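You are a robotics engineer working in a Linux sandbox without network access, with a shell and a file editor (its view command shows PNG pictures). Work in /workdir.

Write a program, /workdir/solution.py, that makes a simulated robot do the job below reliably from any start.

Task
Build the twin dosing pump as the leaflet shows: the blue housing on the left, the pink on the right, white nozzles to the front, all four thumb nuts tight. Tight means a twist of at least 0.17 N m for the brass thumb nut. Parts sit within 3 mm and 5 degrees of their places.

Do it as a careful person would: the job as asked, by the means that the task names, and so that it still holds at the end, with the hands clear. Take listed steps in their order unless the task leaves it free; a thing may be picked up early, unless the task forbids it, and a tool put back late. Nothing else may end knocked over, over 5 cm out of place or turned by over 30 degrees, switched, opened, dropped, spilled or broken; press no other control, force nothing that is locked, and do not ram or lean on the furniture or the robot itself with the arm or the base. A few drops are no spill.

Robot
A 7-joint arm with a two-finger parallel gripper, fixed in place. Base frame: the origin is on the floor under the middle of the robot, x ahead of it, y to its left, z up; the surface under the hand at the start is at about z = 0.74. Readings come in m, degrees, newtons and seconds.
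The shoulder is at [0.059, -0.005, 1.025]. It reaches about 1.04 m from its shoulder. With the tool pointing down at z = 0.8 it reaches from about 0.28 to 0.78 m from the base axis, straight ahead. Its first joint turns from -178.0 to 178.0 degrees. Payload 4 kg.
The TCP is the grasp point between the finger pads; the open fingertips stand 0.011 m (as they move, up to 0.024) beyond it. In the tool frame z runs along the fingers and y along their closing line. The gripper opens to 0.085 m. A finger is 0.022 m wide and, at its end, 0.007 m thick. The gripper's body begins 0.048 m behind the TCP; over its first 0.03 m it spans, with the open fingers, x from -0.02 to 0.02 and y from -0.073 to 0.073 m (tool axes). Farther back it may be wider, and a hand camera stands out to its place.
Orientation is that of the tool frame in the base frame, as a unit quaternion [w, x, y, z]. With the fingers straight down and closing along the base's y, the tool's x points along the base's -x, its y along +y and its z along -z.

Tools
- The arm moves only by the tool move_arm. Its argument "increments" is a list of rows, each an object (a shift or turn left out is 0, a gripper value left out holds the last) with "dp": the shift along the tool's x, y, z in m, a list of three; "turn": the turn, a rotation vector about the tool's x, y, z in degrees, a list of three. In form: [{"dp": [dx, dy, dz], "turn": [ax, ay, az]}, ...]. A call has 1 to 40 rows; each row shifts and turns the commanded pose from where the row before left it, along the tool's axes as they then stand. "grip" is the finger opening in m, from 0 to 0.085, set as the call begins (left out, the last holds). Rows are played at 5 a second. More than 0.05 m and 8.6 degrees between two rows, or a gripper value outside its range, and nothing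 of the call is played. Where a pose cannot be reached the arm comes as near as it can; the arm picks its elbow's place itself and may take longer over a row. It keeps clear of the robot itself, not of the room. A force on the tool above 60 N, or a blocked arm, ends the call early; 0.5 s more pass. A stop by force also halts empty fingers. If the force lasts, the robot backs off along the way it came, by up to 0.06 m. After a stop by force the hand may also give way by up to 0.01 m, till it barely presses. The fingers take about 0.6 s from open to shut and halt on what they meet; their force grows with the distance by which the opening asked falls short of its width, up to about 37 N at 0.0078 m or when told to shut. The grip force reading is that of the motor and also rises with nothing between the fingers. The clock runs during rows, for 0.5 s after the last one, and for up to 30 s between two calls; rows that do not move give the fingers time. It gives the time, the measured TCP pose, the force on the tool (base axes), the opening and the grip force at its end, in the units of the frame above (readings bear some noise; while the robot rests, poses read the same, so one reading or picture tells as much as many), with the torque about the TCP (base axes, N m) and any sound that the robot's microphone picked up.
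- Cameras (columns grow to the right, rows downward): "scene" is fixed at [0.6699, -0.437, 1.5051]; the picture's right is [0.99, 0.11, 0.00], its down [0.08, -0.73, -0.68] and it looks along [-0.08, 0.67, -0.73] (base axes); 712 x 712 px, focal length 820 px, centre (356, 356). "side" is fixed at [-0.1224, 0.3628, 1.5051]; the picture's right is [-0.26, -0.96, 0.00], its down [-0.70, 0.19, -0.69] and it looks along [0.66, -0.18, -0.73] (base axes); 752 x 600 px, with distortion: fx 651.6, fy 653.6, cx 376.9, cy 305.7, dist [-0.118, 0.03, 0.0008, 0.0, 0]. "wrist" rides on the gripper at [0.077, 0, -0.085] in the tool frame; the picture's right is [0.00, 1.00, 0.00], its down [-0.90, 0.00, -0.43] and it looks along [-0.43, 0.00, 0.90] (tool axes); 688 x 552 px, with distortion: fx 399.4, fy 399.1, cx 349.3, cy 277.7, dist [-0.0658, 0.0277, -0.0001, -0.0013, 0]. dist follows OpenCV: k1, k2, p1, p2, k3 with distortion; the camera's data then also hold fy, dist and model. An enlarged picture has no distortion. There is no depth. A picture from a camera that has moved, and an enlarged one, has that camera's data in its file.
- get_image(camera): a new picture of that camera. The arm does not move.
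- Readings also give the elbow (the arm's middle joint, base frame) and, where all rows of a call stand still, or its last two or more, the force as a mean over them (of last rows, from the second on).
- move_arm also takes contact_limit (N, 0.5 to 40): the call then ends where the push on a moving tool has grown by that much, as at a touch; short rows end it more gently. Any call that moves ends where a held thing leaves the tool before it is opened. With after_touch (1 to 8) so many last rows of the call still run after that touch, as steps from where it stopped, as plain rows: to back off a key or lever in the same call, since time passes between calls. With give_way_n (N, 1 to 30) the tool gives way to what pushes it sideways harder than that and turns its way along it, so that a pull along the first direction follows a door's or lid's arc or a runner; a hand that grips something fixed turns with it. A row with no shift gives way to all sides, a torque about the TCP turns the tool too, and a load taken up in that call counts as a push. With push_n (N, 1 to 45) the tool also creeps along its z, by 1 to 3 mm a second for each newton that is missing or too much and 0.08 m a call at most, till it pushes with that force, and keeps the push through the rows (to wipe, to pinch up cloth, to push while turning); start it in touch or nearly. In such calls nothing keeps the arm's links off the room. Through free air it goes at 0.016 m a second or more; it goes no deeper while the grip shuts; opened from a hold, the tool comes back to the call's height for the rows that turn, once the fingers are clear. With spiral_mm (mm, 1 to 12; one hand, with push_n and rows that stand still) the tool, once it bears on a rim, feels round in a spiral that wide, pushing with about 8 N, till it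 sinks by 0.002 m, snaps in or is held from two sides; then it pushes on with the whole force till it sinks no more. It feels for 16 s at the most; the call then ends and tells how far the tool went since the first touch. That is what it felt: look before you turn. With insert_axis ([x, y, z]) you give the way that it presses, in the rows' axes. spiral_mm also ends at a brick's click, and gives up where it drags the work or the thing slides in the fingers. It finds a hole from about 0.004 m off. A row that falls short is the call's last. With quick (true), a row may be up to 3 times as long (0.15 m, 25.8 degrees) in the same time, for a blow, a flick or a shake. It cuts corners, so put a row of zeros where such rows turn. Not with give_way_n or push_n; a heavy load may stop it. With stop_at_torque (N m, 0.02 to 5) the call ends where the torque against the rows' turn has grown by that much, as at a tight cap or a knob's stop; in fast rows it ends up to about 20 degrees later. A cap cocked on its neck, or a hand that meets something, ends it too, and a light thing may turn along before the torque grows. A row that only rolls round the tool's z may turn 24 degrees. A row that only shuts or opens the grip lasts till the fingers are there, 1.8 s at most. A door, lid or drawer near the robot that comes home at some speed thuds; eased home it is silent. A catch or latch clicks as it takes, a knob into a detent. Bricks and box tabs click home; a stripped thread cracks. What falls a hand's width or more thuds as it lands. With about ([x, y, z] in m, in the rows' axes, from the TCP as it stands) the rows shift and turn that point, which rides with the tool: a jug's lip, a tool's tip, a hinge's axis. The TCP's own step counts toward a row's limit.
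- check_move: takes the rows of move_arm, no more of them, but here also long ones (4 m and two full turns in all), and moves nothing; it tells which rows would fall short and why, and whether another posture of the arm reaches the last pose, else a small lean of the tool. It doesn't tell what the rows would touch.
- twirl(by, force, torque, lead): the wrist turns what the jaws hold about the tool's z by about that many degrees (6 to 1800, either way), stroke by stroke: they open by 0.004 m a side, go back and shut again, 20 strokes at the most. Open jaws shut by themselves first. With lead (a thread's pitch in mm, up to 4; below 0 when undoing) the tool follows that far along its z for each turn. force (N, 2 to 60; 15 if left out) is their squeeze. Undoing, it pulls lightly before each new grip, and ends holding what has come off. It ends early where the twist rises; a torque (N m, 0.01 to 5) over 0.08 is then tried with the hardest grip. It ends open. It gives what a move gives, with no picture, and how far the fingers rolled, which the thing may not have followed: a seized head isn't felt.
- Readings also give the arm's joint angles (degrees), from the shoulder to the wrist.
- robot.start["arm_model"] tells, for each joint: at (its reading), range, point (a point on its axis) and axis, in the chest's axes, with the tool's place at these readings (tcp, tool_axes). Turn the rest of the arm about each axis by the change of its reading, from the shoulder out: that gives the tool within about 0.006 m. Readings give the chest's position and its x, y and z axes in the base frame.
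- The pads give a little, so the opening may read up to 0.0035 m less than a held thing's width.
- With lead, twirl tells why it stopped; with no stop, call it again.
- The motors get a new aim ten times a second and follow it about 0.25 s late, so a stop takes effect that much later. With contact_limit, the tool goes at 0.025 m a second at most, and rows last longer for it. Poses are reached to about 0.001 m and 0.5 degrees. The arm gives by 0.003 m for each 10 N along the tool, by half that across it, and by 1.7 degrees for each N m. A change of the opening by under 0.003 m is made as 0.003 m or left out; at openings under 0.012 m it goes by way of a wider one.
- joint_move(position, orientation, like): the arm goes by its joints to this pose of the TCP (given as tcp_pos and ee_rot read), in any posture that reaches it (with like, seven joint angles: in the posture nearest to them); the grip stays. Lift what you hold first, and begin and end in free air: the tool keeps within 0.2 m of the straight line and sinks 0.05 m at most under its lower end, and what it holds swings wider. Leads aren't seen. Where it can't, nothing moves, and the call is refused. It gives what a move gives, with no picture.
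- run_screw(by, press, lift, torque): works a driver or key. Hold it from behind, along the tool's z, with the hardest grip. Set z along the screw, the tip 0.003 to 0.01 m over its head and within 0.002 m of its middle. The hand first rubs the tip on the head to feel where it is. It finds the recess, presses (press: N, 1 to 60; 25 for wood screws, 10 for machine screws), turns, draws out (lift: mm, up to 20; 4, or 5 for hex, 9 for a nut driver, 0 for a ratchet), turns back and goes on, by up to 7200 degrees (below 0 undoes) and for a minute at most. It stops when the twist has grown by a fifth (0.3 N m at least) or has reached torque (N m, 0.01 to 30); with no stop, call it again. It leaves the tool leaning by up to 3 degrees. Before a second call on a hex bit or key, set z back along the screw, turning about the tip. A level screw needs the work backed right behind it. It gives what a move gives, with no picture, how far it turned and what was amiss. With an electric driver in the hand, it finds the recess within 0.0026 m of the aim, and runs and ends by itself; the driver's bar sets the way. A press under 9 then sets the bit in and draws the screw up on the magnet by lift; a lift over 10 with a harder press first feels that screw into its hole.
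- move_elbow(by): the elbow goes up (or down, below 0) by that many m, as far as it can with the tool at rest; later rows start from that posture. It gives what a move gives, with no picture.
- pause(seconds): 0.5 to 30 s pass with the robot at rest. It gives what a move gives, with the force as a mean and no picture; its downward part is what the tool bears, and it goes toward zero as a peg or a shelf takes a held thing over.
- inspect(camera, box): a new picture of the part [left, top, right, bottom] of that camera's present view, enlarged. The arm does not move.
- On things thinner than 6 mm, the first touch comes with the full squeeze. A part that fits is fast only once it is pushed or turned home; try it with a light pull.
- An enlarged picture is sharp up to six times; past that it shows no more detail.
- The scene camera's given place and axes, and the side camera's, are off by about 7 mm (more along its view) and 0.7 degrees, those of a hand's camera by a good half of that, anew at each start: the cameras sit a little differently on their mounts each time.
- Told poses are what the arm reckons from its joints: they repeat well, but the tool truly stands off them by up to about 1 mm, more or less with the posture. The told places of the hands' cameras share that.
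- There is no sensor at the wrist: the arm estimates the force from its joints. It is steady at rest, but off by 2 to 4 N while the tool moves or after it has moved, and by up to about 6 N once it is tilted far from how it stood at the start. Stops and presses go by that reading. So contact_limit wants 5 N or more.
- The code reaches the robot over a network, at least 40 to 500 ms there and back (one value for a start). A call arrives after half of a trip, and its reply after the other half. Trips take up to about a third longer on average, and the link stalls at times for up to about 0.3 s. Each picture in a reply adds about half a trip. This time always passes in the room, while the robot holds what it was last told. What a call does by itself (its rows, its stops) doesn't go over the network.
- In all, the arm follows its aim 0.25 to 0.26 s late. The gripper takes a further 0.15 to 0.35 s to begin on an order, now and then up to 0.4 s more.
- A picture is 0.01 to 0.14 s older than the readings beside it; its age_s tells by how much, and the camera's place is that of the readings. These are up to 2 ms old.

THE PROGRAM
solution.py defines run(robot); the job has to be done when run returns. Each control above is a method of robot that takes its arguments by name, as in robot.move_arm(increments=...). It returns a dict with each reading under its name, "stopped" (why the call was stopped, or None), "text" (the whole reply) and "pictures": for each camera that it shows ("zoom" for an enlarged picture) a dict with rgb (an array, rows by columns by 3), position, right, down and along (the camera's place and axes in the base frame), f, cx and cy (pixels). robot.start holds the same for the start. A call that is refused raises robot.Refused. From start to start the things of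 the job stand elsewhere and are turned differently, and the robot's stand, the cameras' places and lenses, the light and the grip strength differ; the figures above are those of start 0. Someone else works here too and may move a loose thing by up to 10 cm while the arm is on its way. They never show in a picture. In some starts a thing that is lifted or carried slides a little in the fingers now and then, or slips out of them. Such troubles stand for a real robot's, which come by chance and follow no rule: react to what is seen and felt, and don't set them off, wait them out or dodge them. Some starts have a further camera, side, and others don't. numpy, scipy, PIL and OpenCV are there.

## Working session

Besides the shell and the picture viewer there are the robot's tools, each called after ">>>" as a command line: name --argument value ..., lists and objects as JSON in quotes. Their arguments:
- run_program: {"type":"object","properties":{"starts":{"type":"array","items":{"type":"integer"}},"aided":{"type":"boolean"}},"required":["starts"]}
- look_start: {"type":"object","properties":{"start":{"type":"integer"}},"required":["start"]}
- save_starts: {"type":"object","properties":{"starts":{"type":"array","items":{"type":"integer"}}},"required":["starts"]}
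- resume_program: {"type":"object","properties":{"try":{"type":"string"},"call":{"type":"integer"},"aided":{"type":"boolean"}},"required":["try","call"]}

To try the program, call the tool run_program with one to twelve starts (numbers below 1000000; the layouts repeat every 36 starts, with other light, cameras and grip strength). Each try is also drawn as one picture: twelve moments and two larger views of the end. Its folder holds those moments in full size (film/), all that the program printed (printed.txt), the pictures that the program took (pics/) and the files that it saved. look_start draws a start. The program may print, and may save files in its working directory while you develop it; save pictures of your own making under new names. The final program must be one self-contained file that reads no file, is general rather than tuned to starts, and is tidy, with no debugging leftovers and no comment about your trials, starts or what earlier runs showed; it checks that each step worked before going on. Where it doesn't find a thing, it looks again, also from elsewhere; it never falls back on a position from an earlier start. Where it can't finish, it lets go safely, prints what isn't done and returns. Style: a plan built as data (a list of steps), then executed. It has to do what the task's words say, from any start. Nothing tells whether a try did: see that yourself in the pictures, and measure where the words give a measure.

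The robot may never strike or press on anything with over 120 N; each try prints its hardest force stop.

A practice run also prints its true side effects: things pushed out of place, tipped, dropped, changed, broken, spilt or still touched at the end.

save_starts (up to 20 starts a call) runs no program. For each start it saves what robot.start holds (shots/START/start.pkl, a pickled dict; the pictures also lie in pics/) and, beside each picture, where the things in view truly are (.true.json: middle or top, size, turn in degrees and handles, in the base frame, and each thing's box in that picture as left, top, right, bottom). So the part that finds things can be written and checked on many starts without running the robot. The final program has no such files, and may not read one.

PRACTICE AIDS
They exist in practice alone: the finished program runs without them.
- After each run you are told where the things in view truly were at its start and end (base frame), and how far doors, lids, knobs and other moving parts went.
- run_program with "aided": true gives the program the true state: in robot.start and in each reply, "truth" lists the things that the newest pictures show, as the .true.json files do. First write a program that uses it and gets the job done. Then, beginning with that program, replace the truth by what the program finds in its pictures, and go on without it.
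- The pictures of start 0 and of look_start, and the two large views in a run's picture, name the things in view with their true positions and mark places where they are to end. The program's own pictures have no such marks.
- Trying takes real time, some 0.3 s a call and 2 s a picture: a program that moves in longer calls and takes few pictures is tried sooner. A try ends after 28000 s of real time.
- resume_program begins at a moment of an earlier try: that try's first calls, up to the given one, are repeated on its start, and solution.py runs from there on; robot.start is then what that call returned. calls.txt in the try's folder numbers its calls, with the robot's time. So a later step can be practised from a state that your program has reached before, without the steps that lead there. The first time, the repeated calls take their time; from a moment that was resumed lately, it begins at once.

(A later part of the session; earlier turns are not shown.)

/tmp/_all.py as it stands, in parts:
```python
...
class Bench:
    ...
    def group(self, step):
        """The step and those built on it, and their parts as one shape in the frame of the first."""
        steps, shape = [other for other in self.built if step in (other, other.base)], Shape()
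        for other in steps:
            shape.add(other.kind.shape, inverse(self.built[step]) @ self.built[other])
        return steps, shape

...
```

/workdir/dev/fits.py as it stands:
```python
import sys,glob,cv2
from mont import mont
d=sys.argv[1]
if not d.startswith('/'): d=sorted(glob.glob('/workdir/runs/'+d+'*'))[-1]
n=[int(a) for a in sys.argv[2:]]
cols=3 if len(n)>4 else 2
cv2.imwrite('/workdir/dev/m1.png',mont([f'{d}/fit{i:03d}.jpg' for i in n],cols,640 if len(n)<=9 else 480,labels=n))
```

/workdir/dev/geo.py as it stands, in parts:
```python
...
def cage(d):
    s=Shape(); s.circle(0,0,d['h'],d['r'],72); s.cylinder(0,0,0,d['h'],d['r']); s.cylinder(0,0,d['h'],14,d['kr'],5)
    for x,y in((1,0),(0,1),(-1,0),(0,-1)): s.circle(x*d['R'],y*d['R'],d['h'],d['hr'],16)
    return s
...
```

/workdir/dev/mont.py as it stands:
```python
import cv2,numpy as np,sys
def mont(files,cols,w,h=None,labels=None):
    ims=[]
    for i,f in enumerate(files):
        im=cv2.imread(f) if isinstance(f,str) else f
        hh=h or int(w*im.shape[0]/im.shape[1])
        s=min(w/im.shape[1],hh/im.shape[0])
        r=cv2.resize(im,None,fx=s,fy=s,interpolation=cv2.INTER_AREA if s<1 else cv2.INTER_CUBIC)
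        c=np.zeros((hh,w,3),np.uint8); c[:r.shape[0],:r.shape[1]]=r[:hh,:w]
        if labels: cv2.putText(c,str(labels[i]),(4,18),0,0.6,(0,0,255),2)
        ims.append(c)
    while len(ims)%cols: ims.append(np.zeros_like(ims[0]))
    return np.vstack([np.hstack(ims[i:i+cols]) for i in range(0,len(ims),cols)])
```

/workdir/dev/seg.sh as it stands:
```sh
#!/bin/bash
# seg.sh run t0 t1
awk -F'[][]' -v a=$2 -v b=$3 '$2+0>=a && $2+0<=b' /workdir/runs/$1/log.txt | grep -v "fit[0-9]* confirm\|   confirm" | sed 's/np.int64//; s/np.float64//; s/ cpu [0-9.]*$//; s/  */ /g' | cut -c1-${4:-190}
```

```bash
cd /workdir/dev; ./seg.sh 021_start26 535 575 170; echo ....; ./seg.sh 021_start26 895 940 170; grep -h survey /workdir/runs/021*/log.txt | cut -c1-170
```

```text
[535.4] set_grip 18.9 -> 19.2 0.1 N [0.0, -1.1, -0.5]
[538.4] fit153 follow_part shape [-0.14 0.79 -0.23 0.01 -0.06 0.15] 0.97/119 [501.1 306.1 820.6] -170.3
[538.4] seat cage of the right rotor [-0.14 0.79 -0.23 0. 0. 0.15]
[538.4] do cage of the right rotor DONE joints [62.1, 46.0, 51.6, 82.1, -36.8, 69.9, 18.1] [ 0.1 61.17]
[538.4] hold blue housing twist 37 tilt 6 rel [-5.37 0. 75.17] w 11.8 cost 1.7
[541.7] fit154 look_at blue housing [-2.62 -1.03 0.11 0.15 0.09 -0.14] 0.71/220 [484.9 562.3 743.7] -45.2
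[541.7] hold blue housing twist 37 tilt 0 rel [ 0. 0. 74.6] w 11.8 cost 1.0
[544.9] fit155 look_at blue housing [-0.03 -0.36 0.14 -0.14 -0.13 -0.05] 0.85/182 [484.9 562. 743.7] -45.3
[548.3] feel left 0.7 [0.0, -0.5, 0.7] 
[550.5] set_grip 0 -> 12.1 34.6 N [0.4, -0.3, 0.9]
[552.1] fit156 locate_held blue housing [-0.04 0.69 0.15 -0.04 -0.37 0.02] 0.87/151 [484.9 561.4 773. ] -45.4
[557.2] fit157 locate_held blue housing [ 0.36 -0.15 -0.13 0.06 0.32 -0.01] 0.76/152 [558.5 363.5 874.3] -169.9
[557.2] fit158 follow_drive shape [-0.04 0.23 -1.58 0. -0. -0.29] 0.25/836 [556.1 315.1 738. ] -170.2
[557.2] fit159 find_drive shape [ 0.44 0.1 0.34 0.1 -0.33 0.01] 0.64/563 [556.9 316.9 739.3] -168.2
[557.2] TROUBLE in do the drive is not where it was
[562.0] fit160 locate_held blue housing [ 0.23 0.04 -0.13 -0.06 0.24 -0.03] 0.79/152 [555.3 364. 874.6] -168.4
[562.0] fit161 follow_drive shape [-0.8 0.11 -0.35 -0. -0.01 -0.05] 0.62/833 [556.1 317. 739.2] -168.3
[564.5] fit162 locate_held blue housing [ 0.09 0.06 -0.01 -0.05 0.1 0.09] 0.77/152 [610.4 327.7 830.9] -168.5
[571.2] feel left 2.1 [-1.6, -1.5, 2.9] 
[571.2] landed blue housing Landing(yaw=(0), drop=0, cost=0.6408501388878044) 0.58 [-1.6, -1.5, 2.9]
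[573.2] set_grip 15.8 -> 16.1 0.5 N [0.3, -0.7, 2.6]
....
[895.1] feel left 4.3 [0.5, -3.1, 0.8] STOP
[897.1] set_grip 28.6 -> 28.5 0.0 N [0.5, -2.5, 0.1]
[900.1] set_down 
[900.1] hold thumb nut twist 7 tilt 0 rel [ 0. 0. 28.25] w 24.6 cost 0.1
[905.4] fit196 look_at thumb nut [ 0.91 0.05 0.88 -0.21 0.12 0. ] 1.00/104 [381.2 422.1 744. ] 165.0
[905.4] hold thumb nut twist 7 tilt 0 rel [ 0. 0. 28.25] w 24.6 cost 0.1
[909.1] fit197 look_at thumb nut [ 0.08 -0.21 0.71 -0.08 0.05 -0.01] 0.89/104 [381.2 421.9 743.8] 165.0
[912.2] feel left 0.1 [-0.2, -1.1, 0.6] 
[914.2] set_grip 0 -> 24.8 34.4 N [0.1, -1.3, 0.3]
[915.8] fit198 locate_held thumb nut [ 0.67 0.03 -0.85 -0.06 0.27 -0.09] 0.90/86 [381.1 422.5 774.6] 164.9
[919.7] fit199 locate_held thumb nut [ 0.05 0.01 -0.06 -0.03 0.06 -0.01] 0.93/86 [605.6 259.7 874.9] -138.4
[919.7] fit200 follow_drive shape [ 0.27 0.45 0.31 -0. 0.01 -0.02] 0.31/663 [555.6 316.9 739.4] -168.4
[919.7] fit201 find_drive shape [-0.03 0.03 -0.08 0.01 0.07 0.02] 0.43/461 [555.2 316.8 740.1] 12.0
[919.7] TROUBLE in do the drive is not where it was
[924.6] fit202 locate_held thumb nut [ 0.02 -0. -0.02 -0.01 0.02 0.02] 0.95/86 [605.5 259.4 875.1] -137.9
[924.6] fit203 follow_drive shape [ 0.41 0.48 1.15 -0.01 -0. -0.05] 0.42/656 [555.6 317.3 740.2] -168.0
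[926.7] fit204 locate_held thumb nut [-0.12 0.02 0.07 -0.04 -0.25 0.01] 0.98/86 [588.3 295. 857.9] -138.1
[929.7] feel left 5.8 [-0.5, -0.2, 1.5] STOP
[929.7] landed back thumb nut on the left Landing(yaw=(30), drop=0, cost=0.16273338518154332) 4.25 [-0.5, -0.2, 1.5]
[929.7] TROUBLE in do the back thumb nut on the left did not go on
[933.9] fit205 locate_held thumb nut [ 0.11 -0.02 -0.07 0.05 0.26 0.01] 0.94/86 [606.2 260. 874.8] -138.1
[933.9] fit206 follow_drive shape [ 0.27 0.01 0.2 -0.01 0. -0.03] 0.47/659 [555.9 317.3 740.4] -168.0
[936.0] fit207 locate_held thumb nut [-0.1 0.02 0.05 -0.05 -0.22 -0. ] 0.98/86 [588.4 294.9 858.4] -138.1
[939.0] feel left 5.4 [-0.7, -0.8, 0.1] STOP
[939.0] landed back thumb nut on the left Landing(yaw=(30), drop=0, cost=0.15613833660338458) 3.85 [-0.7, -0.8, 0.1]
[939.0] TROUBLE in do the back thumb nut on the left did not go on
[92.4] survey trays 2 leaflet 1632 {'blue housing': 1, 'pink housing': 1, 'roller cage': 2, 'rotor': 2, 'roller': 8, 'thumb nut': 4} cpu 12.5
[128.6] survey trays 2 leaflet 1632 {'blue housing': 1, 'pink housing': 1, 'roller cage': 2, 'rotor': 2, 'roller': 8, 'thumb nut': 4} cpu 12.4
[99.6] survey trays 2 leaflet 1632 {'blue housing': 1, 'pink housing': 1, 'roller cage': 2, 'rotor': 2, 'roller': 8, 'thumb nut': 4} cpu 11.9
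[78.2] survey trays 3 leaflet 6888 {'blue housing': 1, 'pink housing': 1, 'roller cage': 2, 'rotor': 2, 'roller': 8, 'thumb nut': 4} cpu 11.6
[81.6] survey trays 2 leaflet 1632 {'blue housing': 1, 'pink housing': 1, 'roller cage': 2, 'rotor': 2, 'roller': 8, 'thumb nut': 4} cpu 12.2
[95.7] survey trays 2 leaflet 1632 {'blue housing': 1, 'pink housing': 1, 'roller cage': 1, 'rotor': 2, 'roller': 8, 'thumb nut': 5} cpu 12.3
[87.5] survey trays 2 leaflet 1632 {'blue housing': 1, 'pink housing': 1, 'roller cage': 2, 'rotor': 2, 'roller': 8, 'thumb nut': 4} cpu 12.2
```

```bash
cd /workdir/dev; ./seg.sh 021_start31 505 560 170; ls /workdir/runs/021_start31 | grep -v "^fit" ; ls /workdir/runs/021_start31/film
```

```text
[506.1] feel left 0.4 [0.2, 1.6, -0.3] 
[506.1] landed roller 4 of the right rotor Landing(yaw=(330), drop=7, cost=6.5086950702791) -0.39 [0.2, 1.6, -0.3]
[508.3] set_grip 18 -> 17.5 0.1 N [0.2, 1.6, -0.3]
[511.5] fit147 follow_part shape [-0.2 0.2 0.64 0.01 0.01 -0.01] 1.00/75 [ 361.9 -273.6 805.4] -107.6
[511.5] seat roller 4 of the right rotor [-0.2 0.2 0.64 0. 0. -0.01]
[511.5] do roller 4 of the right rotor DONE joints [-59.1, 26.5, -23.0, 108.4, 13.8, 47.8, -18.7] [ 0.15 46.53]
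[511.5] hold roller cage twist 4 tilt 0 rel [ 0. 0. 32.08] w 14.9 cost 0.4
[514.8] fit148 look_at roller cage [-0.22 0.3 0.57 0.08 0.1 0.02] 0.97/156 [ 452.2 -426.3 744. ] 1.6
[514.8] hold roller cage twist 4 tilt 0 rel [ 0. 0. 32.08] w 14.9 cost 0.4
[518.6] fit149 look_at roller cage [ 0.32 -0.27 0.71 0.05 0.02 -0.01] 1.00/120 [ 452.5 -426.6 744.1] 1.6
[521.9] feel left 0.6 [-1.6, 0.3, -1.3] 
[524.0] set_grip 0 -> 14.4 41.4 N [-0.7, 1.8, -1.4]
[525.6] fit150 locate_held roller cage [-0.19 -0.6 -0.42 0.29 0.15 0.1 ] 0.97/75 [ 452.1 -426.4 775. ] 1.5
[530.0] fit151 locate_held roller cage [-0.1 0.01 0.16 -0.03 -0.16 -0.08] 0.96/75 [ 390.6 -130.2 874.5] -17.5
[530.0] fit152 follow_drive shape [-0.2 -0.19 -0.67 -0.01 -0.01 -0.21] 0.68/1254 [ 395.7 -225.6 738.8] -107.8
[530.0] fit153 follow_part shape [-0.03 0.02 -0.04 -0.01 -0.02 -0.01] 0.82/479 [ 413.1 -172.5 795.7] -108.0
[532.7] fit154 locate_held roller cage [ 0.05 0.02 -0.11 -0.03 0.15 0.09] 0.95/75 [ 413.7 -172.5 832.4] -18.0
[536.3] feel left 3.1 [-1.7, 2.3, 6.6] 
[536.3] landed cage of the left rotor Landing(yaw=(90), drop=0, cost=0.3675806102097198) 1.59 [-1.7, 2.3, 6.6]
[536.3] TROUBLE in do the cage of the left rotor did not go on
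[541.1] fit155 locate_held roller cage [-0.04 -0.01 0.1 0.08 -0.16 -0.03] 0.96/75 [ 391.8 -130.2 873.9] -17.9
[541.1] fit156 follow_drive shape [-0.04 0.13 0.01 -0.01 -0.01 0.02] 0.66/1253 [ 395.7 -225.4 738.8] -107.8
[541.1] fit157 follow_part shape [-0.02 -0.01 0. -0.03 -0.02 0.08] 0.81/477 [ 413. -172.3 795.7] -107.9
[543.9] fit158 locate_held roller cage [ 0.07 0. -0.15 -0.09 0.19 0.13] 0.96/75 [ 412.7 -172.9 832.7] -18.1
[547.5] feel left 3.0 [-2.6, 1.1, 6.2] 
[547.5] landed cage of the left rotor Landing(yaw=(90), drop=0, cost=0.36924714302997586) 1.5 [-2.6, 1.1, 6.2]
[550.0] set_grip 18.9 -> 18.4 0.0 N [-1.4, 0.7, -1.0]
[553.2] fit159 follow_part shape [-0.11 0.15 1.44 -0.02 0. -0.01] 0.97/145 [ 412.9 -172.2 821. ] -107.9
[553.2] seat cage of the left rotor [-0.11 0.15 1.44 0. 0. -0.01]
[553.2] do cage of the left rotor DONE joints [-40.3, 24.3, -19.3, 109.5, 11.2, 48.2, -47.9] [ 0.76 47.4 ]
calls.txt
film
film.png
log.txt
pics
printed.txt
solution.py
00_0s.png
01_41s.png
02_87s.png
03_124s.png
04_172s.png
05_250s.png
06_399s.png
07_553s.png
08_684s.png
09_803s.png
10_987s.png
11_1147s.png
```

```bash
cd /workdir/dev; grep -B1 "   confirm" /workdir/runs/021_start31/log.txt | grep -v "^--" | paste - - | sed 's/  */ /g' | cut -c1-170 | awk -F'[][]' '$2+0<100' | grep -i "cage\|nut"; echo; ./seg.sh 021_start31 553 630 170 | head; grep -B1 "   confirm" /workdir/runs/021_start31/log.txt | grep -v "^--" | paste - - | sed 's/  */ /g' | cut -c1-170 | awk -F'[][]' '$2+0>553 && $2+0<630'; python3 fits.py 021_start26 158 200 204 203
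```

```text
[48.0] fit15 confirm roller cage [-1.34 -0.81 2.25 0.03 -0.04 0.08] 0.99/159 [ 452.4 -426.6 744.1] 1.6	[48.0] confirm roller cage True
[48.0] fit22 confirm thumb nut [-2.85 -0.44 4. 0.04 -0.13 -0.2 ] 1.00/104 [ 477.9 -546.2 747.5] 11.7	[48.0] confirm thumb nut True
[48.0] fit23 confirm thumb nut [ 0.64 0.8 0.89 -0. 0.02 2.92] 0.16/104 [-112.1 -532.6 741.9] 11.3	[48.0] confirm thumb nut False
[54.2] fit25 confirm thumb nut [-1.61 0.25 4.08 -0.01 -0.06 -0.36] 1.00/104 [ 540.9 -543.3 748.2] 11.6	[54.2] confirm thumb nut True
[58.7] fit26 confirm thumb nut [ 1.05 -2.31 2.88 0.06 0.03 1.88] 0.53/66 [425.8 -26.6 744.4] 3.4	[58.7] confirm thumb nut True
[58.7] fit27 confirm thumb nut [ 1.03 -3.02 3.6 0.06 0.05 -4.79] 0.48/77 [444.2 -43.5 744.2] 8.7	[58.7] confirm thumb nut False
[63.1] fit35 confirm thumb nut [ 1.36 -1.34 2.86 0. 0.04 -5.47] 0.72/69 [461.3 101.3 744.1] -7.5	[63.1] confirm thumb nut True
[63.1] fit36 confirm thumb nut [ 0.61 -0.15 -1.68 -0. 0. 3.3 ] 0.23/104 [ 715.7 -103.4 739.5] 6.9	[63.1] confirm thumb nut False
[63.1] fit37 confirm thumb nut [ 0.72 -0.68 -2.89 0.01 0. 6.64] 0.32/104 [ 715.2 -156.4 736.9] 23.2	[63.1] confirm thumb nut False
[63.1] fit38 confirm thumb nut [-0.22 2.67 2.47 -0.05 0. -3.54] 0.21/104 [ 663.9 -416.4 745.5] -5.8	[63.1] confirm thumb nut False
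[63.1] fit39 confirm thumb nut [ 0.21 0.12 -0.09 -0.01 -0. 1.26] 0.25/104 [484.8 48.9 741.5] 13.6	[63.1] confirm thumb nut False
[63.1] fit40 confirm thumb nut [ 0.83 1.09 2.14 -0.07 -0.02 -1.21] 0.20/104 [ 500.6 -448.5 744.5] 0.6	[63.1] confirm thumb nut False
[63.1] fit41 confirm thumb nut [-0.04 -0.44 0.34 -0. 0.02 0.89] 0.24/104 [ 921.7 -127.3 742. ] 9.4	[63.1] confirm thumb nut False
[63.1] fit42 confirm thumb nut [ 1.75 -0.47 3.04 0.02 0.02 -1.95] 0.38/104 [462.5 -20.2 743.3] 4.7	[63.1] confirm thumb nut False
[71.2] fit44 confirm thumb nut [ 1.18 0.41 4.03 -0.01 -0. 0.06] 1.00/104 [524.2 104.3 748.4] 12.4	[71.2] confirm thumb nut True
[71.2] fit45 confirm thumb nut [ 1.98 1.67 3.53 -0.03 0.02 10.34] 0.35/104 [462.6 -15.7 744.4] 25.8	[71.2] confirm thumb nut False
[71.2] fit46 confirm thumb nut [ 1.53 1.52 3.03 -0.03 0.03 2.08] 0.33/104 [443.9 0.9 743.8] 13.0	[71.2] confirm thumb nut False
[75.4] fit51 confirm thumb nut [ 0.86 1.1 3.16 -0.02 0.01 3.94] 0.22/104 [493. 28. 745.7] 20.6	[75.4] confirm thumb nut False
[75.4] fit52 confirm thumb nut [ 0.84 1.32 2.95 -0.03 0.01 -1.78] 0.34/104 [460.8 -16.6 743.5] 3.0	[75.4] confirm thumb nut False
[75.4] fit53 confirm thumb nut [ 1.26 1.73 4.35 -0.03 0.02 5.48] 0.34/104 [442.8 0.7 744.8] 12.6	[75.4] confirm thumb nut False
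[75.4] fit54 confirm thumb nut [ 0.01 0.32 -0.65 0.01 0. -0.57] 0.16/82 [ 380.6 -358.7 740.8] 2.0	[75.4] confirm thumb nut False
[81.3] fit57 confirm thumb nut [ 2.62 -0.81 7.41 0.02 0.05 -1.32] 0.35/104 [446.1 -39.5 749. ] 7.3	[81.3] confirm thumb nut False
[81.3] fit58 confirm thumb nut [ 0.35 0.5 -0.59 -0.01 -0.01 1.67] 0.25/104 [491.7 48.7 740.6] 2.8	[81.3] confirm thumb nut False
[81.3] fit59 confirm thumb nut [ 0.77 0.03 0.78 -0. 0.01 -1.29] 0.21/104 [557.3 -11.7 743.2] 12.3	[81.3] confirm thumb nut False
[81.3] fit60 confirm thumb nut [ 1.24 -0.69 3.24 0.01 0.02 -0.06] 0.33/104 [461.6 -20.5 744.2] 3.0	[81.3] confirm thumb nut False
[86.7] fit61 confirm thumb nut [ 0.05 -0.73 1.37 0.02 -0.01 0.7 ] 0.24/104 [564.6 8.1 742.2] 1.4	[86.7] confirm thumb nut False
[86.7] fit62 confirm thumb nut [ 0.13 -0.21 -0.25 -0.02 -0.02 1.85] 0.38/104 [442.6 -40.6 740.7] 10.3	[86.7] confirm thumb nut False
[86.7] fit63 confirm thumb nut [ 0.29 -2.39 3.25 0.05 0. -2.22] 0.33/104 [460. -24.7 744.7] 3.1	[86.7] confirm thumb nut False
[91.2] fit65 confirm thumb nut [-0.3 -1.19 0.71 -0.01 -0.01 -2.13] 0.38/104 [440.5 -43.7 741.9] 11.7	[91.2] confirm thumb nut False
[91.2] fit66 confirm thumb nut [ 0.01 -0.46 -0.13 0.01 -0.01 2.15] 0.23/104 [ 210. -356.2 740.7] 4.8	[91.2] confirm thumb nut False

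[553.2] fit159 follow_part shape [-0.11 0.15 1.44 -0.02 0. -0.01] 0.97/145 [ 412.9 -172.2 821. ] -107.9
[553.2] seat cage of the left rotor [-0.11 0.15 1.44 0. 0. -0.01]
[553.2] do cage of the left rotor DONE joints [-40.3, 24.3, -19.3, 109.5, 11.2, 48.2, -47.9] [ 0.76 47.4 ]
[624.3] TROUBLE in do no roller cage was found
[556.6] fit160 confirm thumb nut [ 0.32 -0.67 1.2 0.01 -0. -0.76] 0.22/104 [564.5 7.7 742.7] 2.9	[556.6] confirm thumb nut False
[556.6] fit161 confirm thumb nut [ 0.28 -1.21 1.23 0.01 -0.01 1.12] 0.36/104 [442.7 -41.3 741.9] 12.0	[556.6] confirm thumb nut False
[556.6] fit162 confirm thumb nut [ 0.34 -2.29 3.34 0.05 0.01 -1.19] 0.34/104 [459.9 -24.6 744.8] 4.1	[556.6] confirm thumb nut False
[560.4] fit163 confirm roller [-0.83 -0.14 2.77 -0. -0.01 5.45] 0.11/94 [ 725.1 -155.2 744.9] 5.5	[560.4] confirm roller False
[560.4] fit164 confirm roller [ 1.7 0.68 1.2 0.02 -0.07 -0.53] 0.24/67 [ 126.8 -192.5 744.4] -0.5	[560.4] confirm roller False
[560.4] fit165 confirm roller [ 1.34 0.51 -1.34 0.03 -0.03 0. ] 0.21/94 [ 125. -244.3 739.9] 0.0	[560.4] confirm roller False
[560.4] fit166 confirm thumb nut [-0.25 1.21 -2.66 -0.06 -0.02 0.71] 0.26/104 [490.3 60.3 739. ] 2.3	[560.4] confirm thumb nut False
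[560.4] fit167 confirm thumb nut [ 1.84 -2.41 4.15 0.04 0.03 -0.39] 0.34/104 [461.6 -23.1 745.1] 1.1	[560.4] confirm thumb nut False
[560.4] fit168 confirm thumb nut [ 1.56 -2.27 3.84 0.03 0.02 10.25] 0.34/104 [444.6 -41.4 744.9] 15.0	[560.4] confirm thumb nut False
[565.2] fit169 confirm roller [ 1.99 0.64 2.05 0.07 -0.01 -0.12] 0.27/94 [ 128.8 -172.4 743.6] -0.1	[565.2] confirm roller False
[565.2] fit170 confirm roller [ 1.16 1.21 -0.48 0.04 -0.01 0. ] 0.19/94 [ 92.6 -178.7 742.2] 0.0	[565.2] confirm roller False
[565.2] fit171 confirm thumb nut [ 2.44 -0.78 6.7 0.02 0.04 -2.24] 0.34/104 [445.6 -39.2 747.8] 7.6	[565.2] confirm thumb nut False
[565.2] fit172 confirm thumb nut [ 0.25 0.48 -0.53 -0. -0.01 1.79] 0.28/104 [491.6 48.8 740.6] 2.8	[565.2] confirm thumb nut False
[565.2] fit173 confirm thumb nut [ 0.84 -0.03 0.34 -0. 0. 0.5 ] 0.24/104 [557.2 -11.6 742.7] 11.7	[565.2] confirm thumb nut False
[569.7] fit174 confirm roller [ 0.39 -0.77 -1.73 0.01 0.02 1.25] 0.22/94 [ 724.9 -142.7 739.5] 1.3	[569.7] confirm roller False
[569.7] fit175 confirm roller [-0.11 0.18 0.06 -0.02 0.05 0.01] 0.35/94 [ 679.7 -145. 741.4] 0.0	[569.7] confirm roller False
[569.7] fit176 confirm thumb nut [ 0.02 -0.33 0.1 -0. 0.01 -3.81] 0.27/104 [487.1 36.7 741.9] 12.1	[569.7] confirm thumb nut False
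[569.7] fit177 confirm thumb nut [ 2.06 0.77 4.37 -0.01 0.04 -1.44] 0.32/104 [445.7 -36.6 745.4] 9.9	[569.7] confirm thumb nut False
[569.7] fit178 confirm thumb nut [-0.08 0.56 0.77 0. 0. 0.29] 0.17/104 [551.4 -21.5 742.5] 15.8	[569.7] confirm thumb nut False
[569.7] fit179 confirm thumb nut [ 0.14 0.08 -0.14 0.01 -0.02 1.33] 0.26/104 [ 725.2 -143.1 741.3] 19.1	[569.7] confirm thumb nut False
[569.7] fit180 confirm thumb nut [ 1.33 0.32 1.6 -0. 0.01 1.1 ] 0.34/104 [461.4 -18.6 742.1] 2.2	[569.7] confirm thumb nut False
[569.7] fit181 confirm thumb nut [ 0.17 -0.05 -0.3 0.01 -0.02 -5.56] 0.16/104 [ 724.4 -196.2 740.7] -12.3	[569.7] confirm thumb nut False
[569.7] fit182 confirm thumb nut [ 0.81 0.36 1.33 0.01 0.02 -1.1 ] 0.36/104 [442.8 -1.5 742. ] 12.3	[569.7] confirm thumb nut False
[575.2] fit183 confirm thumb nut [ 0.63 -0.16 0.83 -0. 0. -0.14] 0.25/104 [492.4 26.9 742.1] 17.8	[575.2] confirm thumb nut False
[575.2] fit184 confirm thumb nut [ 1.11 1.34 3.21 -0.03 0.01 3.62] 0.34/104 [460.7 -16.3 743.8] 23.9	[575.2] confirm thumb nut False
[579.0] fit185 confirm roller [-0.57 1.33 0.92 0.04 0.01 -0.01] 0.22/94 [ 685.4 -130.5 742. ] -0.0	[579.0] confirm roller False
[579.0] fit186 confirm thumb nut [ 1.38 1.48 3. -0.03 0.02 1.74] 0.34/104 [443.8 1. 743.8] 12.6	[579.0] confirm thumb nut False
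[579.0] fit187 confirm thumb nut [ 1.57 1.01 2.08 -0.02 0.02 3.55] 0.33/104 [462. -16.1 743.3] 1.8	[579.0] confirm thumb nut False
[583.7] fit188 confirm thumb nut [-0.01 -0.49 -2.07 0.08 0. -5.57] 0.27/104 [562.6 -52.1 740. ] 2.5	[583.7] confirm thumb nut False
[589.1] fit189 confirm roller [-0.32 -0.77 -0.68 -0.06 0.07 -3.86] 0.38/94 [ 676.3 -205.2 741.5] -3.9	[589.1] confirm roller False
[589.1] fit190 confirm roller [-0.14 -0.21 0.2 0.02 -0.11 -0.84] 0.16/93 [ 709.1 -184.7 743.1] -0.8	[589.1] confirm roller False
[589.1] fit191 confirm roller [ 0.29 0.01 -0.38 0.01 -0.05 0.01] 0.16/80 [ 676.6 -128.4 741.3] 0.0	[589.1] confirm roller False
[589.1] fit192 confirm roller [ 0.51 0.28 1.86 -0.01 -0.01 -1.21] 0.15/80 [685.5 -88.6 743.8] -1.2	[589.1] confirm roller False
[589.1] fit193 confirm roller [-0.96 -0.86 1.29 0.09 0.06 0.09] 0.24/93 [709.5 -56.3 742.8] 0.1	[589.1] confirm roller False
[589.1] fit194 confirm thumb nut [ 1.05 -0.06 1.4 0. 0.02 0.44] 0.35/104 [445.4 -38.9 742.6] 11.9	[589.1] confirm thumb nut False
[589.1] fit195 confirm thumb nut [ 0.88 -0.2 -2.49 0. 0.01 3.56] 0.25/104 [ 715.9 -103.9 737.9] 3.3	[589.1] confirm thumb nut False
[589.1] fit196 confirm thumb nut [-0.09 1.36 0.68 -0. -0.01 -0.81] 0.23/104 [ 664.1 -418.2 743.6] 5.7	[589.1] confirm thumb nut False
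[589.1] fit197 confirm thumb nut [-0.48 0.67 -1.44 -0.03 -0.03 -2.06] 0.24/104 [484.3 49.3 739.9] -2.8	[589.1] confirm thumb nut False
[589.1] fit198 confirm thumb nut [-0.35 -0.12 -2.38 0.03 0. 6.44] 0.22/104 [ 499.5 -450.2 740. ] 25.6	[589.1] confirm thumb nut False
[589.1] fit199 confirm thumb nut [ 0.98 -0.95 -4.43 0.01 0.01 -1.68] 0.30/104 [ 715.4 -156.9 735.8] 15.1	[589.1] confirm thumb nut False
[589.1] fit200 confirm thumb nut [ 1.31 -0.38 2.16 0.01 0.02 -1.27] 0.35/104 [462.1 -20.3 742.3] 2.5	[589.1] confirm thumb nut False
[589.1] fit201 confirm thumb nut [ 0.99 -0.67 -1.25 -0.03 0.05 3.48] 0.22/104 [ 922.4 -128.2 740.6] 3.5	[589.1] confirm thumb nut False
[596.7] fit202 confirm thumb nut [ 0.91 -2.47 3.52 0.06 0.04 -2.83] 0.46/80 [444.2 -43.3 744.5] 8.1	[596.7] confirm thumb nut False
[603.3] fit203 confirm thumb nut [-0.15 -1.57 1.3 0.02 -0. -2.18] 0.39/104 [440.3 -44.4 742.5] 12.0	[603.3] confirm thumb nut False
[603.3] fit204 confirm thumb nut [-0.21 -0.17 -0.3 0. -0.01 0.78] 0.22/104 [ 209.9 -356.4 740.2] 5.5	[603.3] confirm thumb nut False
[606.9] fit205 confirm roller [-0.54 -1.2 -0.84 0.07 -0.01 0.36] 0.24/93 [ -41.8 -496.2 741.5] 0.4	[606.9] confirm roller False
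[610.2] fit206 confirm roller [ 0.09 1.19 -1.01 -0.03 0. -4.02] 0.26/94 [ 15. -362.8 740.6] -4.0	[610.2] confirm roller False
[613.7] fit207 confirm roller [ 0.12 0.57 -1.2 0.05 0.02 6.63] 0.22/94 [ 88.2 -446.5 739.8] 6.6	[613.7] confirm roller False
[617.7] fit208 confirm thumb nut [ 0.25 0.14 -0.86 -0.01 -0.09 2.75] 0.33/104 [ 121.6 -564.9 739.4] 20.3	[617.7] confirm thumb nut False
[617.7] fit209 confirm thumb nut [-0.8 -2.05 0.98 -0.01 -0.02 -3.29] 0.13/104 [ 123.8 -217.9 743.8] 6.1	[617.7] confirm thumb nut False
[617.7] fit210 confirm thumb nut [ 0.62 0.35 1.66 -0. 0.02 0.73] 0.16/104 [-314. -521.8 743. ] 16.5	[617.7] confirm thumb nut False
[617.7] fit211 confirm thumb nut [ 0.12 -1.71 4.16 0.04 -0.02 8.29] 0.20/104 [-128.4 -376. 746. ] 21.5	[617.7] confirm thumb nut False
[617.7] fit212 confirm thumb nut [-0.09 0.26 -0.44 0. 0.01 -3.39] 0.17/104 [-314.5 -487.8 741.1] -0.5	[617.7] confirm thumb nut False
[624.3] fit213 confirm thumb nut [-0.01 -0. -0.14 -0. 0. -0.74] 0.22/104 [ 524. -413.7 741.5] 13.9	[624.3] confirm thumb nut False
[629.3] fit214 confirm thumb nut [ 0.04 0.01 -0.28 -0. 0.01 0.16] 0.19/104 [ 524.5 -414. 741.3] 15.7	[629.3] confirm thumb nut False
```

View /workdir/dev/m1.png

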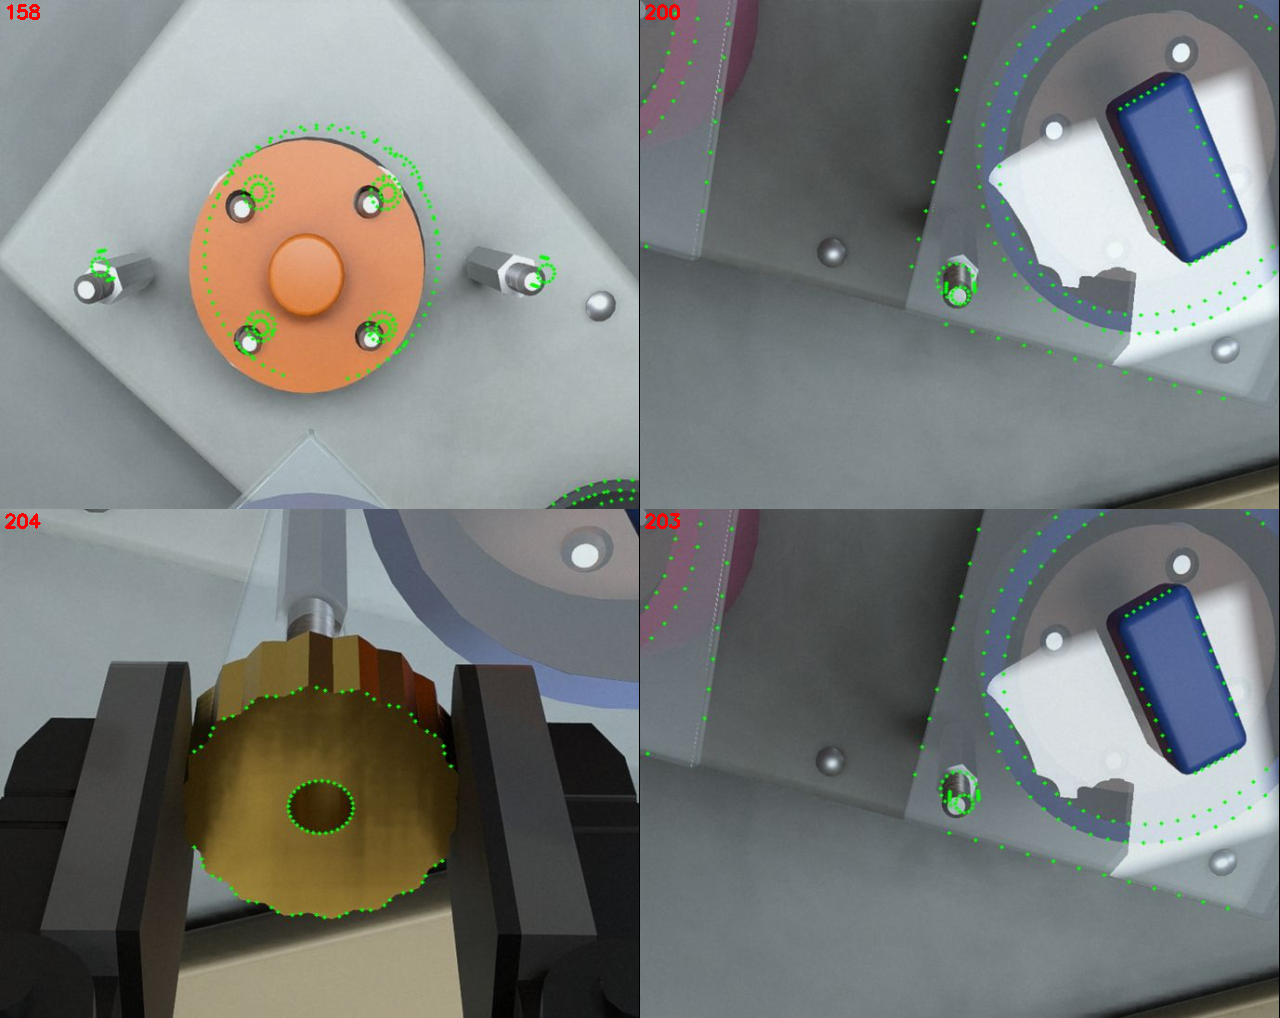

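```bash
cd /workdir/dev; ./seg.sh 021_start26 455 536 150 | grep -v "look_at\|hold "; echo; ./seg.sh 021_start26 571 625 150 | grep -v "look_at\|hold "; python3 fits.py 021_start31 26 35 27 42
```

```text
[463.1] feel left 0.7 [-0.7, -1.4, -0.1] 
[465.1] set_grip 0 -> 13.9 34.7 N [-0.9, -1.4, 0.3]
[466.7] fit132 locate_held roller [ 0.15 -0.24 0.11 -0.13 0.24 0. ] 0.90/60 [287.5 557.1 773.8] -2.8
[471.0] fit133 locate_held roller [ 0.04 -0.03 -0.05 0.1 -0. -0. ] 0.73/60 [470.9 299.9 875. ] -33.8
[471.0] fit134 follow_drive shape [ 0.03 -0.3 0.08 -0. -0.02 -0.24] 0.62/1184 [555.7 316.5 739.6] -168.3
[471.0] fit135 follow_part shape [ 0. 0.04 0.02 0.01 -0.01 0.2 ] 0.71/426 [501.1 305.5 796.9] -168.7
[473.4] fit136 locate_held roller [-0.01 0.03 0.05 -0.06 0.05 0. ] 0.80/60 [497.3 323.3 833.7] -33.8
[477.3] feel left 0.7 [0.0, 0.1, 0.4] 
[477.3] landed roller 4 of the right rotor Landing(yaw=(135), drop=10.5, cost=10.45124114092038) 0.5 [0.0, 0.1, 0.4]
[479.5] set_grip 18 -> 17.7 0.1 N [0.1, 0.0, 0.3]
[482.5] fit137 follow_part shape [ 0.56 -0.05 -0.3 -0. -0. 0.18] 0.98/64 [498.1 323.1 804.5] -168.5
[482.5] seat roller 4 of the right rotor [ 0.56 -0.05 -0.3 0. 0. 0.18]
[482.5] do roller 4 of the right rotor DONE joints [60.6, 45.5, 45.4, 80.2, -33.0, 68.3, 29.9] [ 0.18 61.49]
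[493.1] feel left 0.3 [0.4, -1.5, 1.3] 
[495.1] set_grip 0 -> 14.9 34.8 N [0.4, -1.4, 1.2]
[496.6] fit140 locate_held roller cage [-0.05 0.1 -0.15 0.25 0.23 -0.06] 0.95/84 [734.5 204. 774.3] 44.2
[500.2] fit141 locate_held roller cage [-0.05 -0.01 0.11 0.27 -0.07 0.07] 0.99/84 [575.4 296.5 874.9] 101.6
[500.2] fit142 follow_drive shape [ 0.02 0.01 -0.49 0.01 -0.02 0.05] 0.67/1587 [555.7 316.6 739.1] -168.2
[500.2] fit143 follow_part shape [ 0.03 0.01 0.1 0.04 -0.05 0.12] 0.81/495 [610.8 327.8 796.6] -167.8
[502.5] fit144 locate_held roller cage [-0.01 0.04 -0.01 -0.19 0.07 -0.1 ] 0.94/84 [611.2 327.4 834.3] 102.3
[505.9] feel left 1.9 [-0.4, -0.4, 3.1] 
[505.9] landed cage of the left rotor Landing(yaw=(270), drop=0, cost=0.11038685574816783) 0.37 [-0.4, -0.4, 3.1]
[507.8] set_grip 18.9 -> 18.3 0.0 N [-0.3, -0.6, 2.7]
[510.9] fit145 follow_part shape [ 0.11 0.19 -0.04 0.01 -0.04 0.14] 0.98/125 [610.9 328. 820.4] -167.6
[510.9] seat cage of the left rotor [ 0.11 0.19 -0.04 0. 0. 0.14]
[510.9] do cage of the left rotor DONE joints [46.8, 57.2, 44.5, 52.2, -36.4, 82.1, 29.4] [ 0.1 76.14]
[520.7] feel left 0.3 [-0.8, -0.5, 0.6] 
[522.6] set_grip 0 -> 14.9 34.4 N [-0.7, -0.4, 0.6]
[524.2] fit148 locate_held roller cage [ 0.3 0.15 -0.4 -0.02 0.21 -0.11] 0.98/89 [440.6 481.9 774.1] 44.8
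[527.7] fit149 locate_held roller cage [-0.03 -0.03 -0.01 0.01 -0.19 -0.02] 0.98/89 [459.5 284.5 875.2] 11.1
[527.7] fit150 follow_drive shape [ 0.4 -1.73 0.49 0.01 -0. -1.68] 0.70/1130 [556.2 314.8 739.6] -169.9
[527.7] fit151 follow_part shape [ 0.02 -0.03 0.03 0.04 -0.08 -0.11] 0.76/462 [501.3 305.3 797. ] -170.4
[530.1] fit152 locate_held roller cage [ 0. -0. 0.06 -0.03 0.23 -0.01] 0.94/89 [501.1 305.3 833.3] 9.6
[533.4] feel left 1.7 [-0.1, -0.8, 1.1] 
[533.4] landed cage of the right rotor Landing(yaw=(180), drop=0, cost=0.08628193038797037) 0.15 [-0.1, -0.8, 1.1]
[535.4] set_grip 18.9 -> 19.2 0.1 N [0.0, -1.1, -0.5]

[571.2] feel left 2.1 [-1.6, -1.5, 2.9] 
[571.2] landed blue housing Landing(yaw=(0), drop=0, cost=0.6408501388878044) 0.58 [-1.6, -1.5, 2.9]
[573.2] set_grip 15.8 -> 16.1 0.5 N [0.3, -0.7, 2.6]
[576.2] fit163 follow_part shape [-0.55 -0.68 0.27 0.09 -0.03 -0.38] 0.80/204 [610.4 327.7 792.5] -168.7
[576.2] seat blue housing [-0.55 -0.68 0.27 0. 0. -0.38]
[576.2] do blue housing DONE joints [49.1, 58.7, 54.2, 51.1, -44.0, 86.7, -43.2] [ 0.09 78.31]
[585.9] feel left 0.4 [-0.7, 1.0, 0.0] 
[587.9] set_grip 0 -> 27.9 34.6 N [-0.9, 1.0, 0.0]
[589.5] fit166 locate_held blue housing [-0.63 -0.17 0.02 0.14 -0.56 0.08] 0.88/130 [814.9 247.2 773. ] -45.9
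[594.6] fit167 locate_held blue housing [ 0.06 0.18 -0.05 -0.06 0.05 -0.21] 0.89/130 [530.6 355.9 875.3] -168.1
[594.6] fit168 follow_drive shape [-0.35 -0.78 0.01 -0.01 -0.01 -0.11] 0.47/442 [555.8 316.2 739.2] -168.4
[597.1] fit169 locate_held blue housing [-0.16 -0.01 0.02 0.02 -0.14 -0.05] 0.83/129 [501.2 304.8 831. ] -168.6
[603.8] feel left 1.5 [0.6, -0.6, 1.3] 
[603.8] landed pink housing Landing(yaw=(0), drop=0, cost=(4.486353374584005)) -0.07 [0.6, -0.6, 1.3]
[606.1] set_grip 31.4 -> 31.3 0.5 N [-0.2, -0.1, 1.0]
[608.6] fit170 follow_part shape [-0.06 -0.33 0.16 0.11 -0.03 -0.29] 0.78/209 [500.9 304.7 792.4] -168.7
[608.6] seat pink housing [-0.06 -0.33 0.16 0. 0. -0.29]
[608.6] do pink housing DONE joints [58.8, 59.5, 57.3, 55.1, -34.4, 98.5, -138.2] [ 5.79 87.68]
[623.0] feel left 0.7 [-0.4, -0.6, -0.2] 
[624.9] set_grip 0 -> 24.5 34.8 N [-0.7, -1.3, 0.2]
```

View /workdir/dev/m1.png

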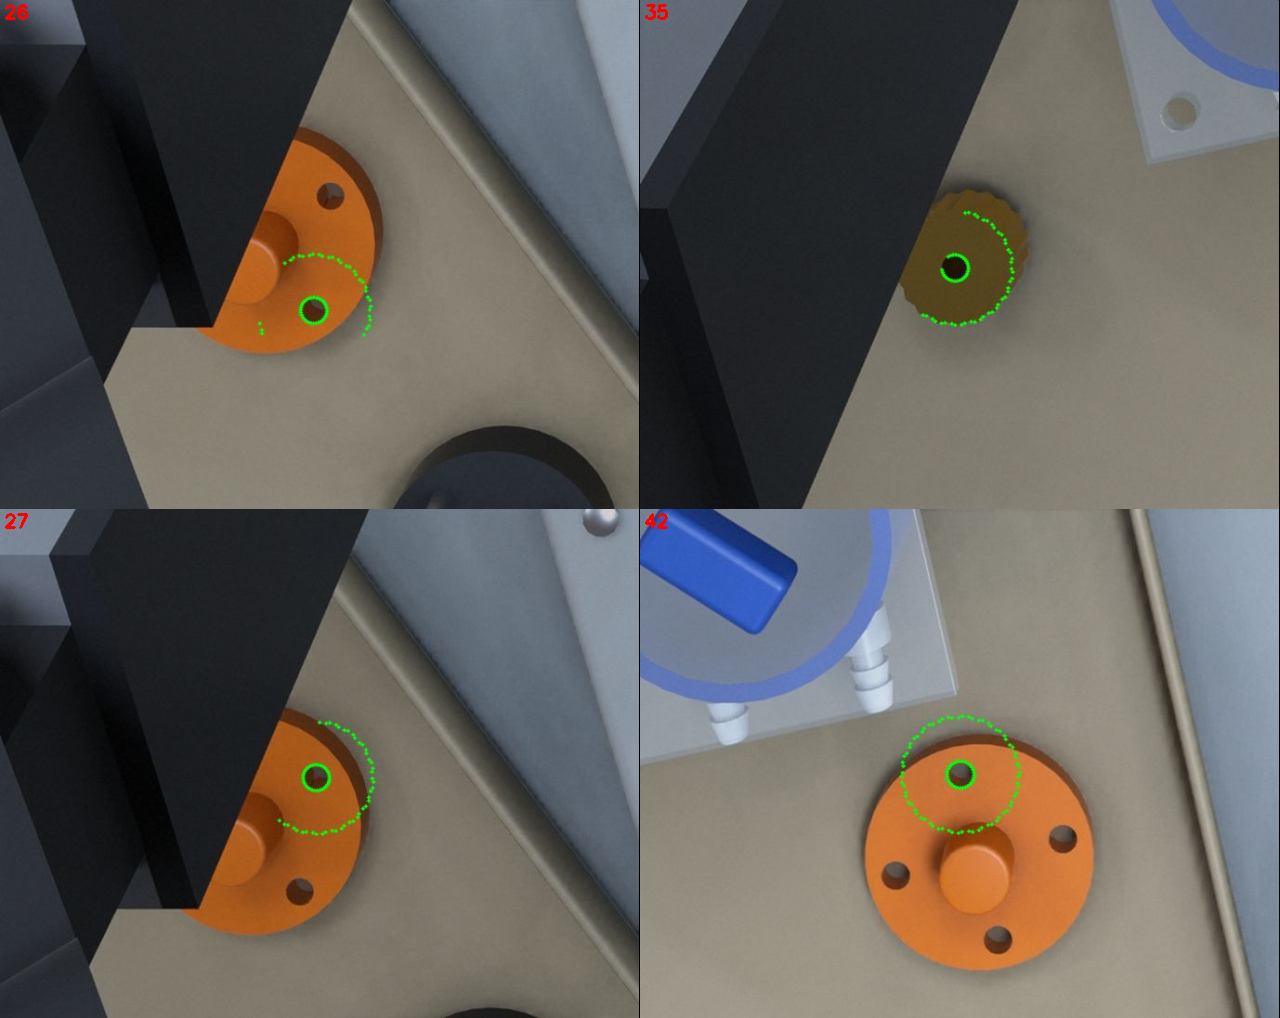

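```bash
cd /workdir/dev
./seg.sh 021_start26 303 326 150 | grep -v "look_at\|hold "; echo; ./seg.sh 021_start26 346 366 150 | grep -v "look_at\|hold "; echo;  ./seg.sh 021_start20 214 234 150 | grep -v "look_at\|hold "; grep -h "landed" /workdir/runs/02[01]*/log.txt | sed 's/np.int64//; s/np.float64//' | python3 -c "
import sys,re,collections,numpy as np
d=collections.defaultdict(list)
for l in sys.stdin:
    k=re.search(r'(roller \d|cage|rotor L|housing|nut)',l); k=k.group(1)[:6] if k else 'x'
    m=re.search(r'\) (-?[\d.]+) \[(.*)\]',l); d[k].append(float(m.group(1)))
for k,v in d.items(): v=np.array(v); print(k,len(v),np.sort(v)[[0,len(v)//10,len(v)//2,-len(v)//10]],np.sort(v)[-8:])
"
```

```text
[303.6] fit90 locate_held roller [ 0.38 -0.64 -0.69 0.17 0.04 0.22] 1.00/55 [840. 103.7 773.8] -2.6
[308.2] fit91 locate_held roller [-0.12 0.01 0.18 0.02 0. 0.02] 0.93/55 [576.4 329.7 874.5] 56.5
[308.2] fit92 follow_drive shape [ 0.23 -1.59 0.33 -0.01 -0.01 1.5 ] 0.67/1062 [556.6 315.1 739.7] -166.9
[308.2] fit93 follow_part shape [ 0.01 0.04 -0.01 0.02 -0.05 0.14] 0.82/401 [611.3 327.6 797.1] -166.7
[310.4] fit94 locate_held roller [ 0.13 0. -0.17 0. 0.04 0. ] 0.93/55 [607.2 344.5 833.6] 57.8
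[313.8] feel left 12.3 [-1.2, -0.7, 0.7] STOP
[313.8] landed roller 4 of the left rotor Landing(yaw=(225), drop=10.5, cost=4.7687027036383824) 12.22 [-1.2, -0.7, 0.7]
[313.8] TROUBLE in do the roller 4 of the left rotor did not go on
[318.3] fit95 locate_held roller [-0.1 0.01 0.12 -0.05 -0.08 -0.06] 0.87/55 [576. 327.7 874.8] 58.0
[318.3] fit96 follow_drive shape [-0.38 1.16 0.1 -0.01 -0.01 -1.2 ] 0.65/1046 [556.2 316.3 739.8] -168.1
[318.3] fit97 follow_part shape [-0. 0.03 -0. 0. -0.05 0.11] 0.82/398 [611.2 327.6 797.2] -167.8
[320.6] fit98 locate_held roller [ 0.11 -0.01 -0.14 0.03 0.05 0.04] 0.96/55 [607.5 344.9 835. ] 56.9
[324.5] feel left 0.6 [-0.3, -0.9, -0.4] 
[324.5] landed roller 4 of the left rotor Landing(yaw=(225), drop=10.5, cost=4.736830309419409) 0.12 [-0.3, -0.9, -0.4]

[348.9] fit104 locate_held roller [-0.02 -0.01 0.02 0.05 0. -0. ] 0.93/55 [491.3 267.4 875. ] 41.8
[348.9] fit105 follow_drive shape [-0.55 0.23 -0.15 0.03 -0.04 -0.22] 0.67/1171 [555.7 316.5 739.6] -168.4
[348.9] fit106 follow_part shape [-0.04 -0.01 -0.11 0.04 -0.05 0.12] 0.88/203 [500.8 305.6 796.9] -168.2
[351.2] fit107 locate_held roller [ 0.06 0.01 -0.06 -0.02 0.06 -0. ] 0.91/55 [483.3 302.2 833.6] 41.7
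[354.4] feel left 23.2 [-0.4, -0.9, 1.5] STOP
[354.4] landed roller 1 of the right rotor Landing(yaw=(210), drop=0, cost=0.8282101805497064) 21.75 [-0.4, -0.9, 1.5]
[354.4] TROUBLE in do the roller 1 of the right rotor did not go on
[358.9] fit108 locate_held roller [-0.05 -0.02 0.05 0.05 -0.05 -0. ] 0.93/55 [490.3 267. 875.4] 41.7
[358.9] fit109 follow_drive shape [-0.04 -0.3 0.03 0.02 -0.03 -0.03] 0.65/1169 [555.6 316.2 739.7] -168.4
[358.9] fit110 follow_part shape [ 0. 0. -0.08 0.04 -0.05 -0.23] 0.84/203 [500.8 305.4 796.8] -168.4
[361.2] fit111 locate_held roller [ 0.05 0.01 -0.05 -0.04 0.05 -0. ] 0.91/55 [483.2 301.8 833.6] 41.7

[216.7] fit86 locate_held roller [ 0.03 0.01 -0.04 0.06 -0.05 -0. ] 0.82/60 [ 468.5 -206.1 875.5] -107.9
[216.7] fit87 follow_drive shape [ 0.2 -0.03 0.18 -0.02 0.01 0.01] 0.57/1034 [ 391.9 -237.2 740. ] 177.3
[216.7] fit88 follow_part shape [ 0.1 -0.13 0.04 -0.03 0.01 -0.04] 0.79/277 [ 448.2 -240.1 797.4] 177.0
[219.3] fit89 locate_held roller [ 0.06 0.01 -0.03 -0.03 0.14 0. ] 0.85/60 [ 465.6 -241. 834.5] -107.9
[222.7] feel left 23.5 [-1.6, -1.2, 0.7] STOP
[222.7] landed roller 2 of the left rotor Landing(yaw=(75), drop=0, cost=1.1904824184761988) 21.99 [-1.6, -1.2, 0.7]
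[222.7] TROUBLE in do the roller 2 of the left rotor did not go on
[227.3] fit90 locate_held roller [-0.06 -0.01 0.03 0.06 -0.15 0. ] 0.82/60 [ 467.8 -205.9 874.9] -108.4
[227.3] fit91 follow_drive shape [-0.23 0.24 -0.13 -0.01 0.01 -0.01] 0.62/1023 [ 391.7 -237. 739.9] 177.3
[227.3] fit92 follow_part shape [ 0.05 -0.06 -0.02 -0.02 -0.02 -0.18] 0.77/278 [ 448. -239.9 797.2] 176.8
[229.9] fit93 locate_held roller [ 0.06 0.01 -0.03 -0.05 0.15 0. ] 0.85/60 [ 465.8 -240.9 833.5] -108.4
rotor  31 [-0.48 -0.22  0.29  0.54] [ 0.46  0.48  0.53  0.53  0.54  0.54 10.42 11.37]
roller 115 [-0.85 -0.37  0.11  0.6 ] [ 0.62  0.62  0.63  0.65  0.76 12.22 21.75 21.99]
cage 29 [-0.1   0.05  0.5   1.5 ] [0.81 0.83 0.91 0.93 1.25 1.5  1.59 5.07]
housin 25 [-1.14 -0.87 -0.01  0.66] [0.21 0.22 0.31 0.45 0.58 0.66 0.69 0.74]
nut 28 [-1.51 -1.23  0.1   4.3 ] [0.58 2.6  3.85 4.2  4.25 4.3  4.39 4.49]
```

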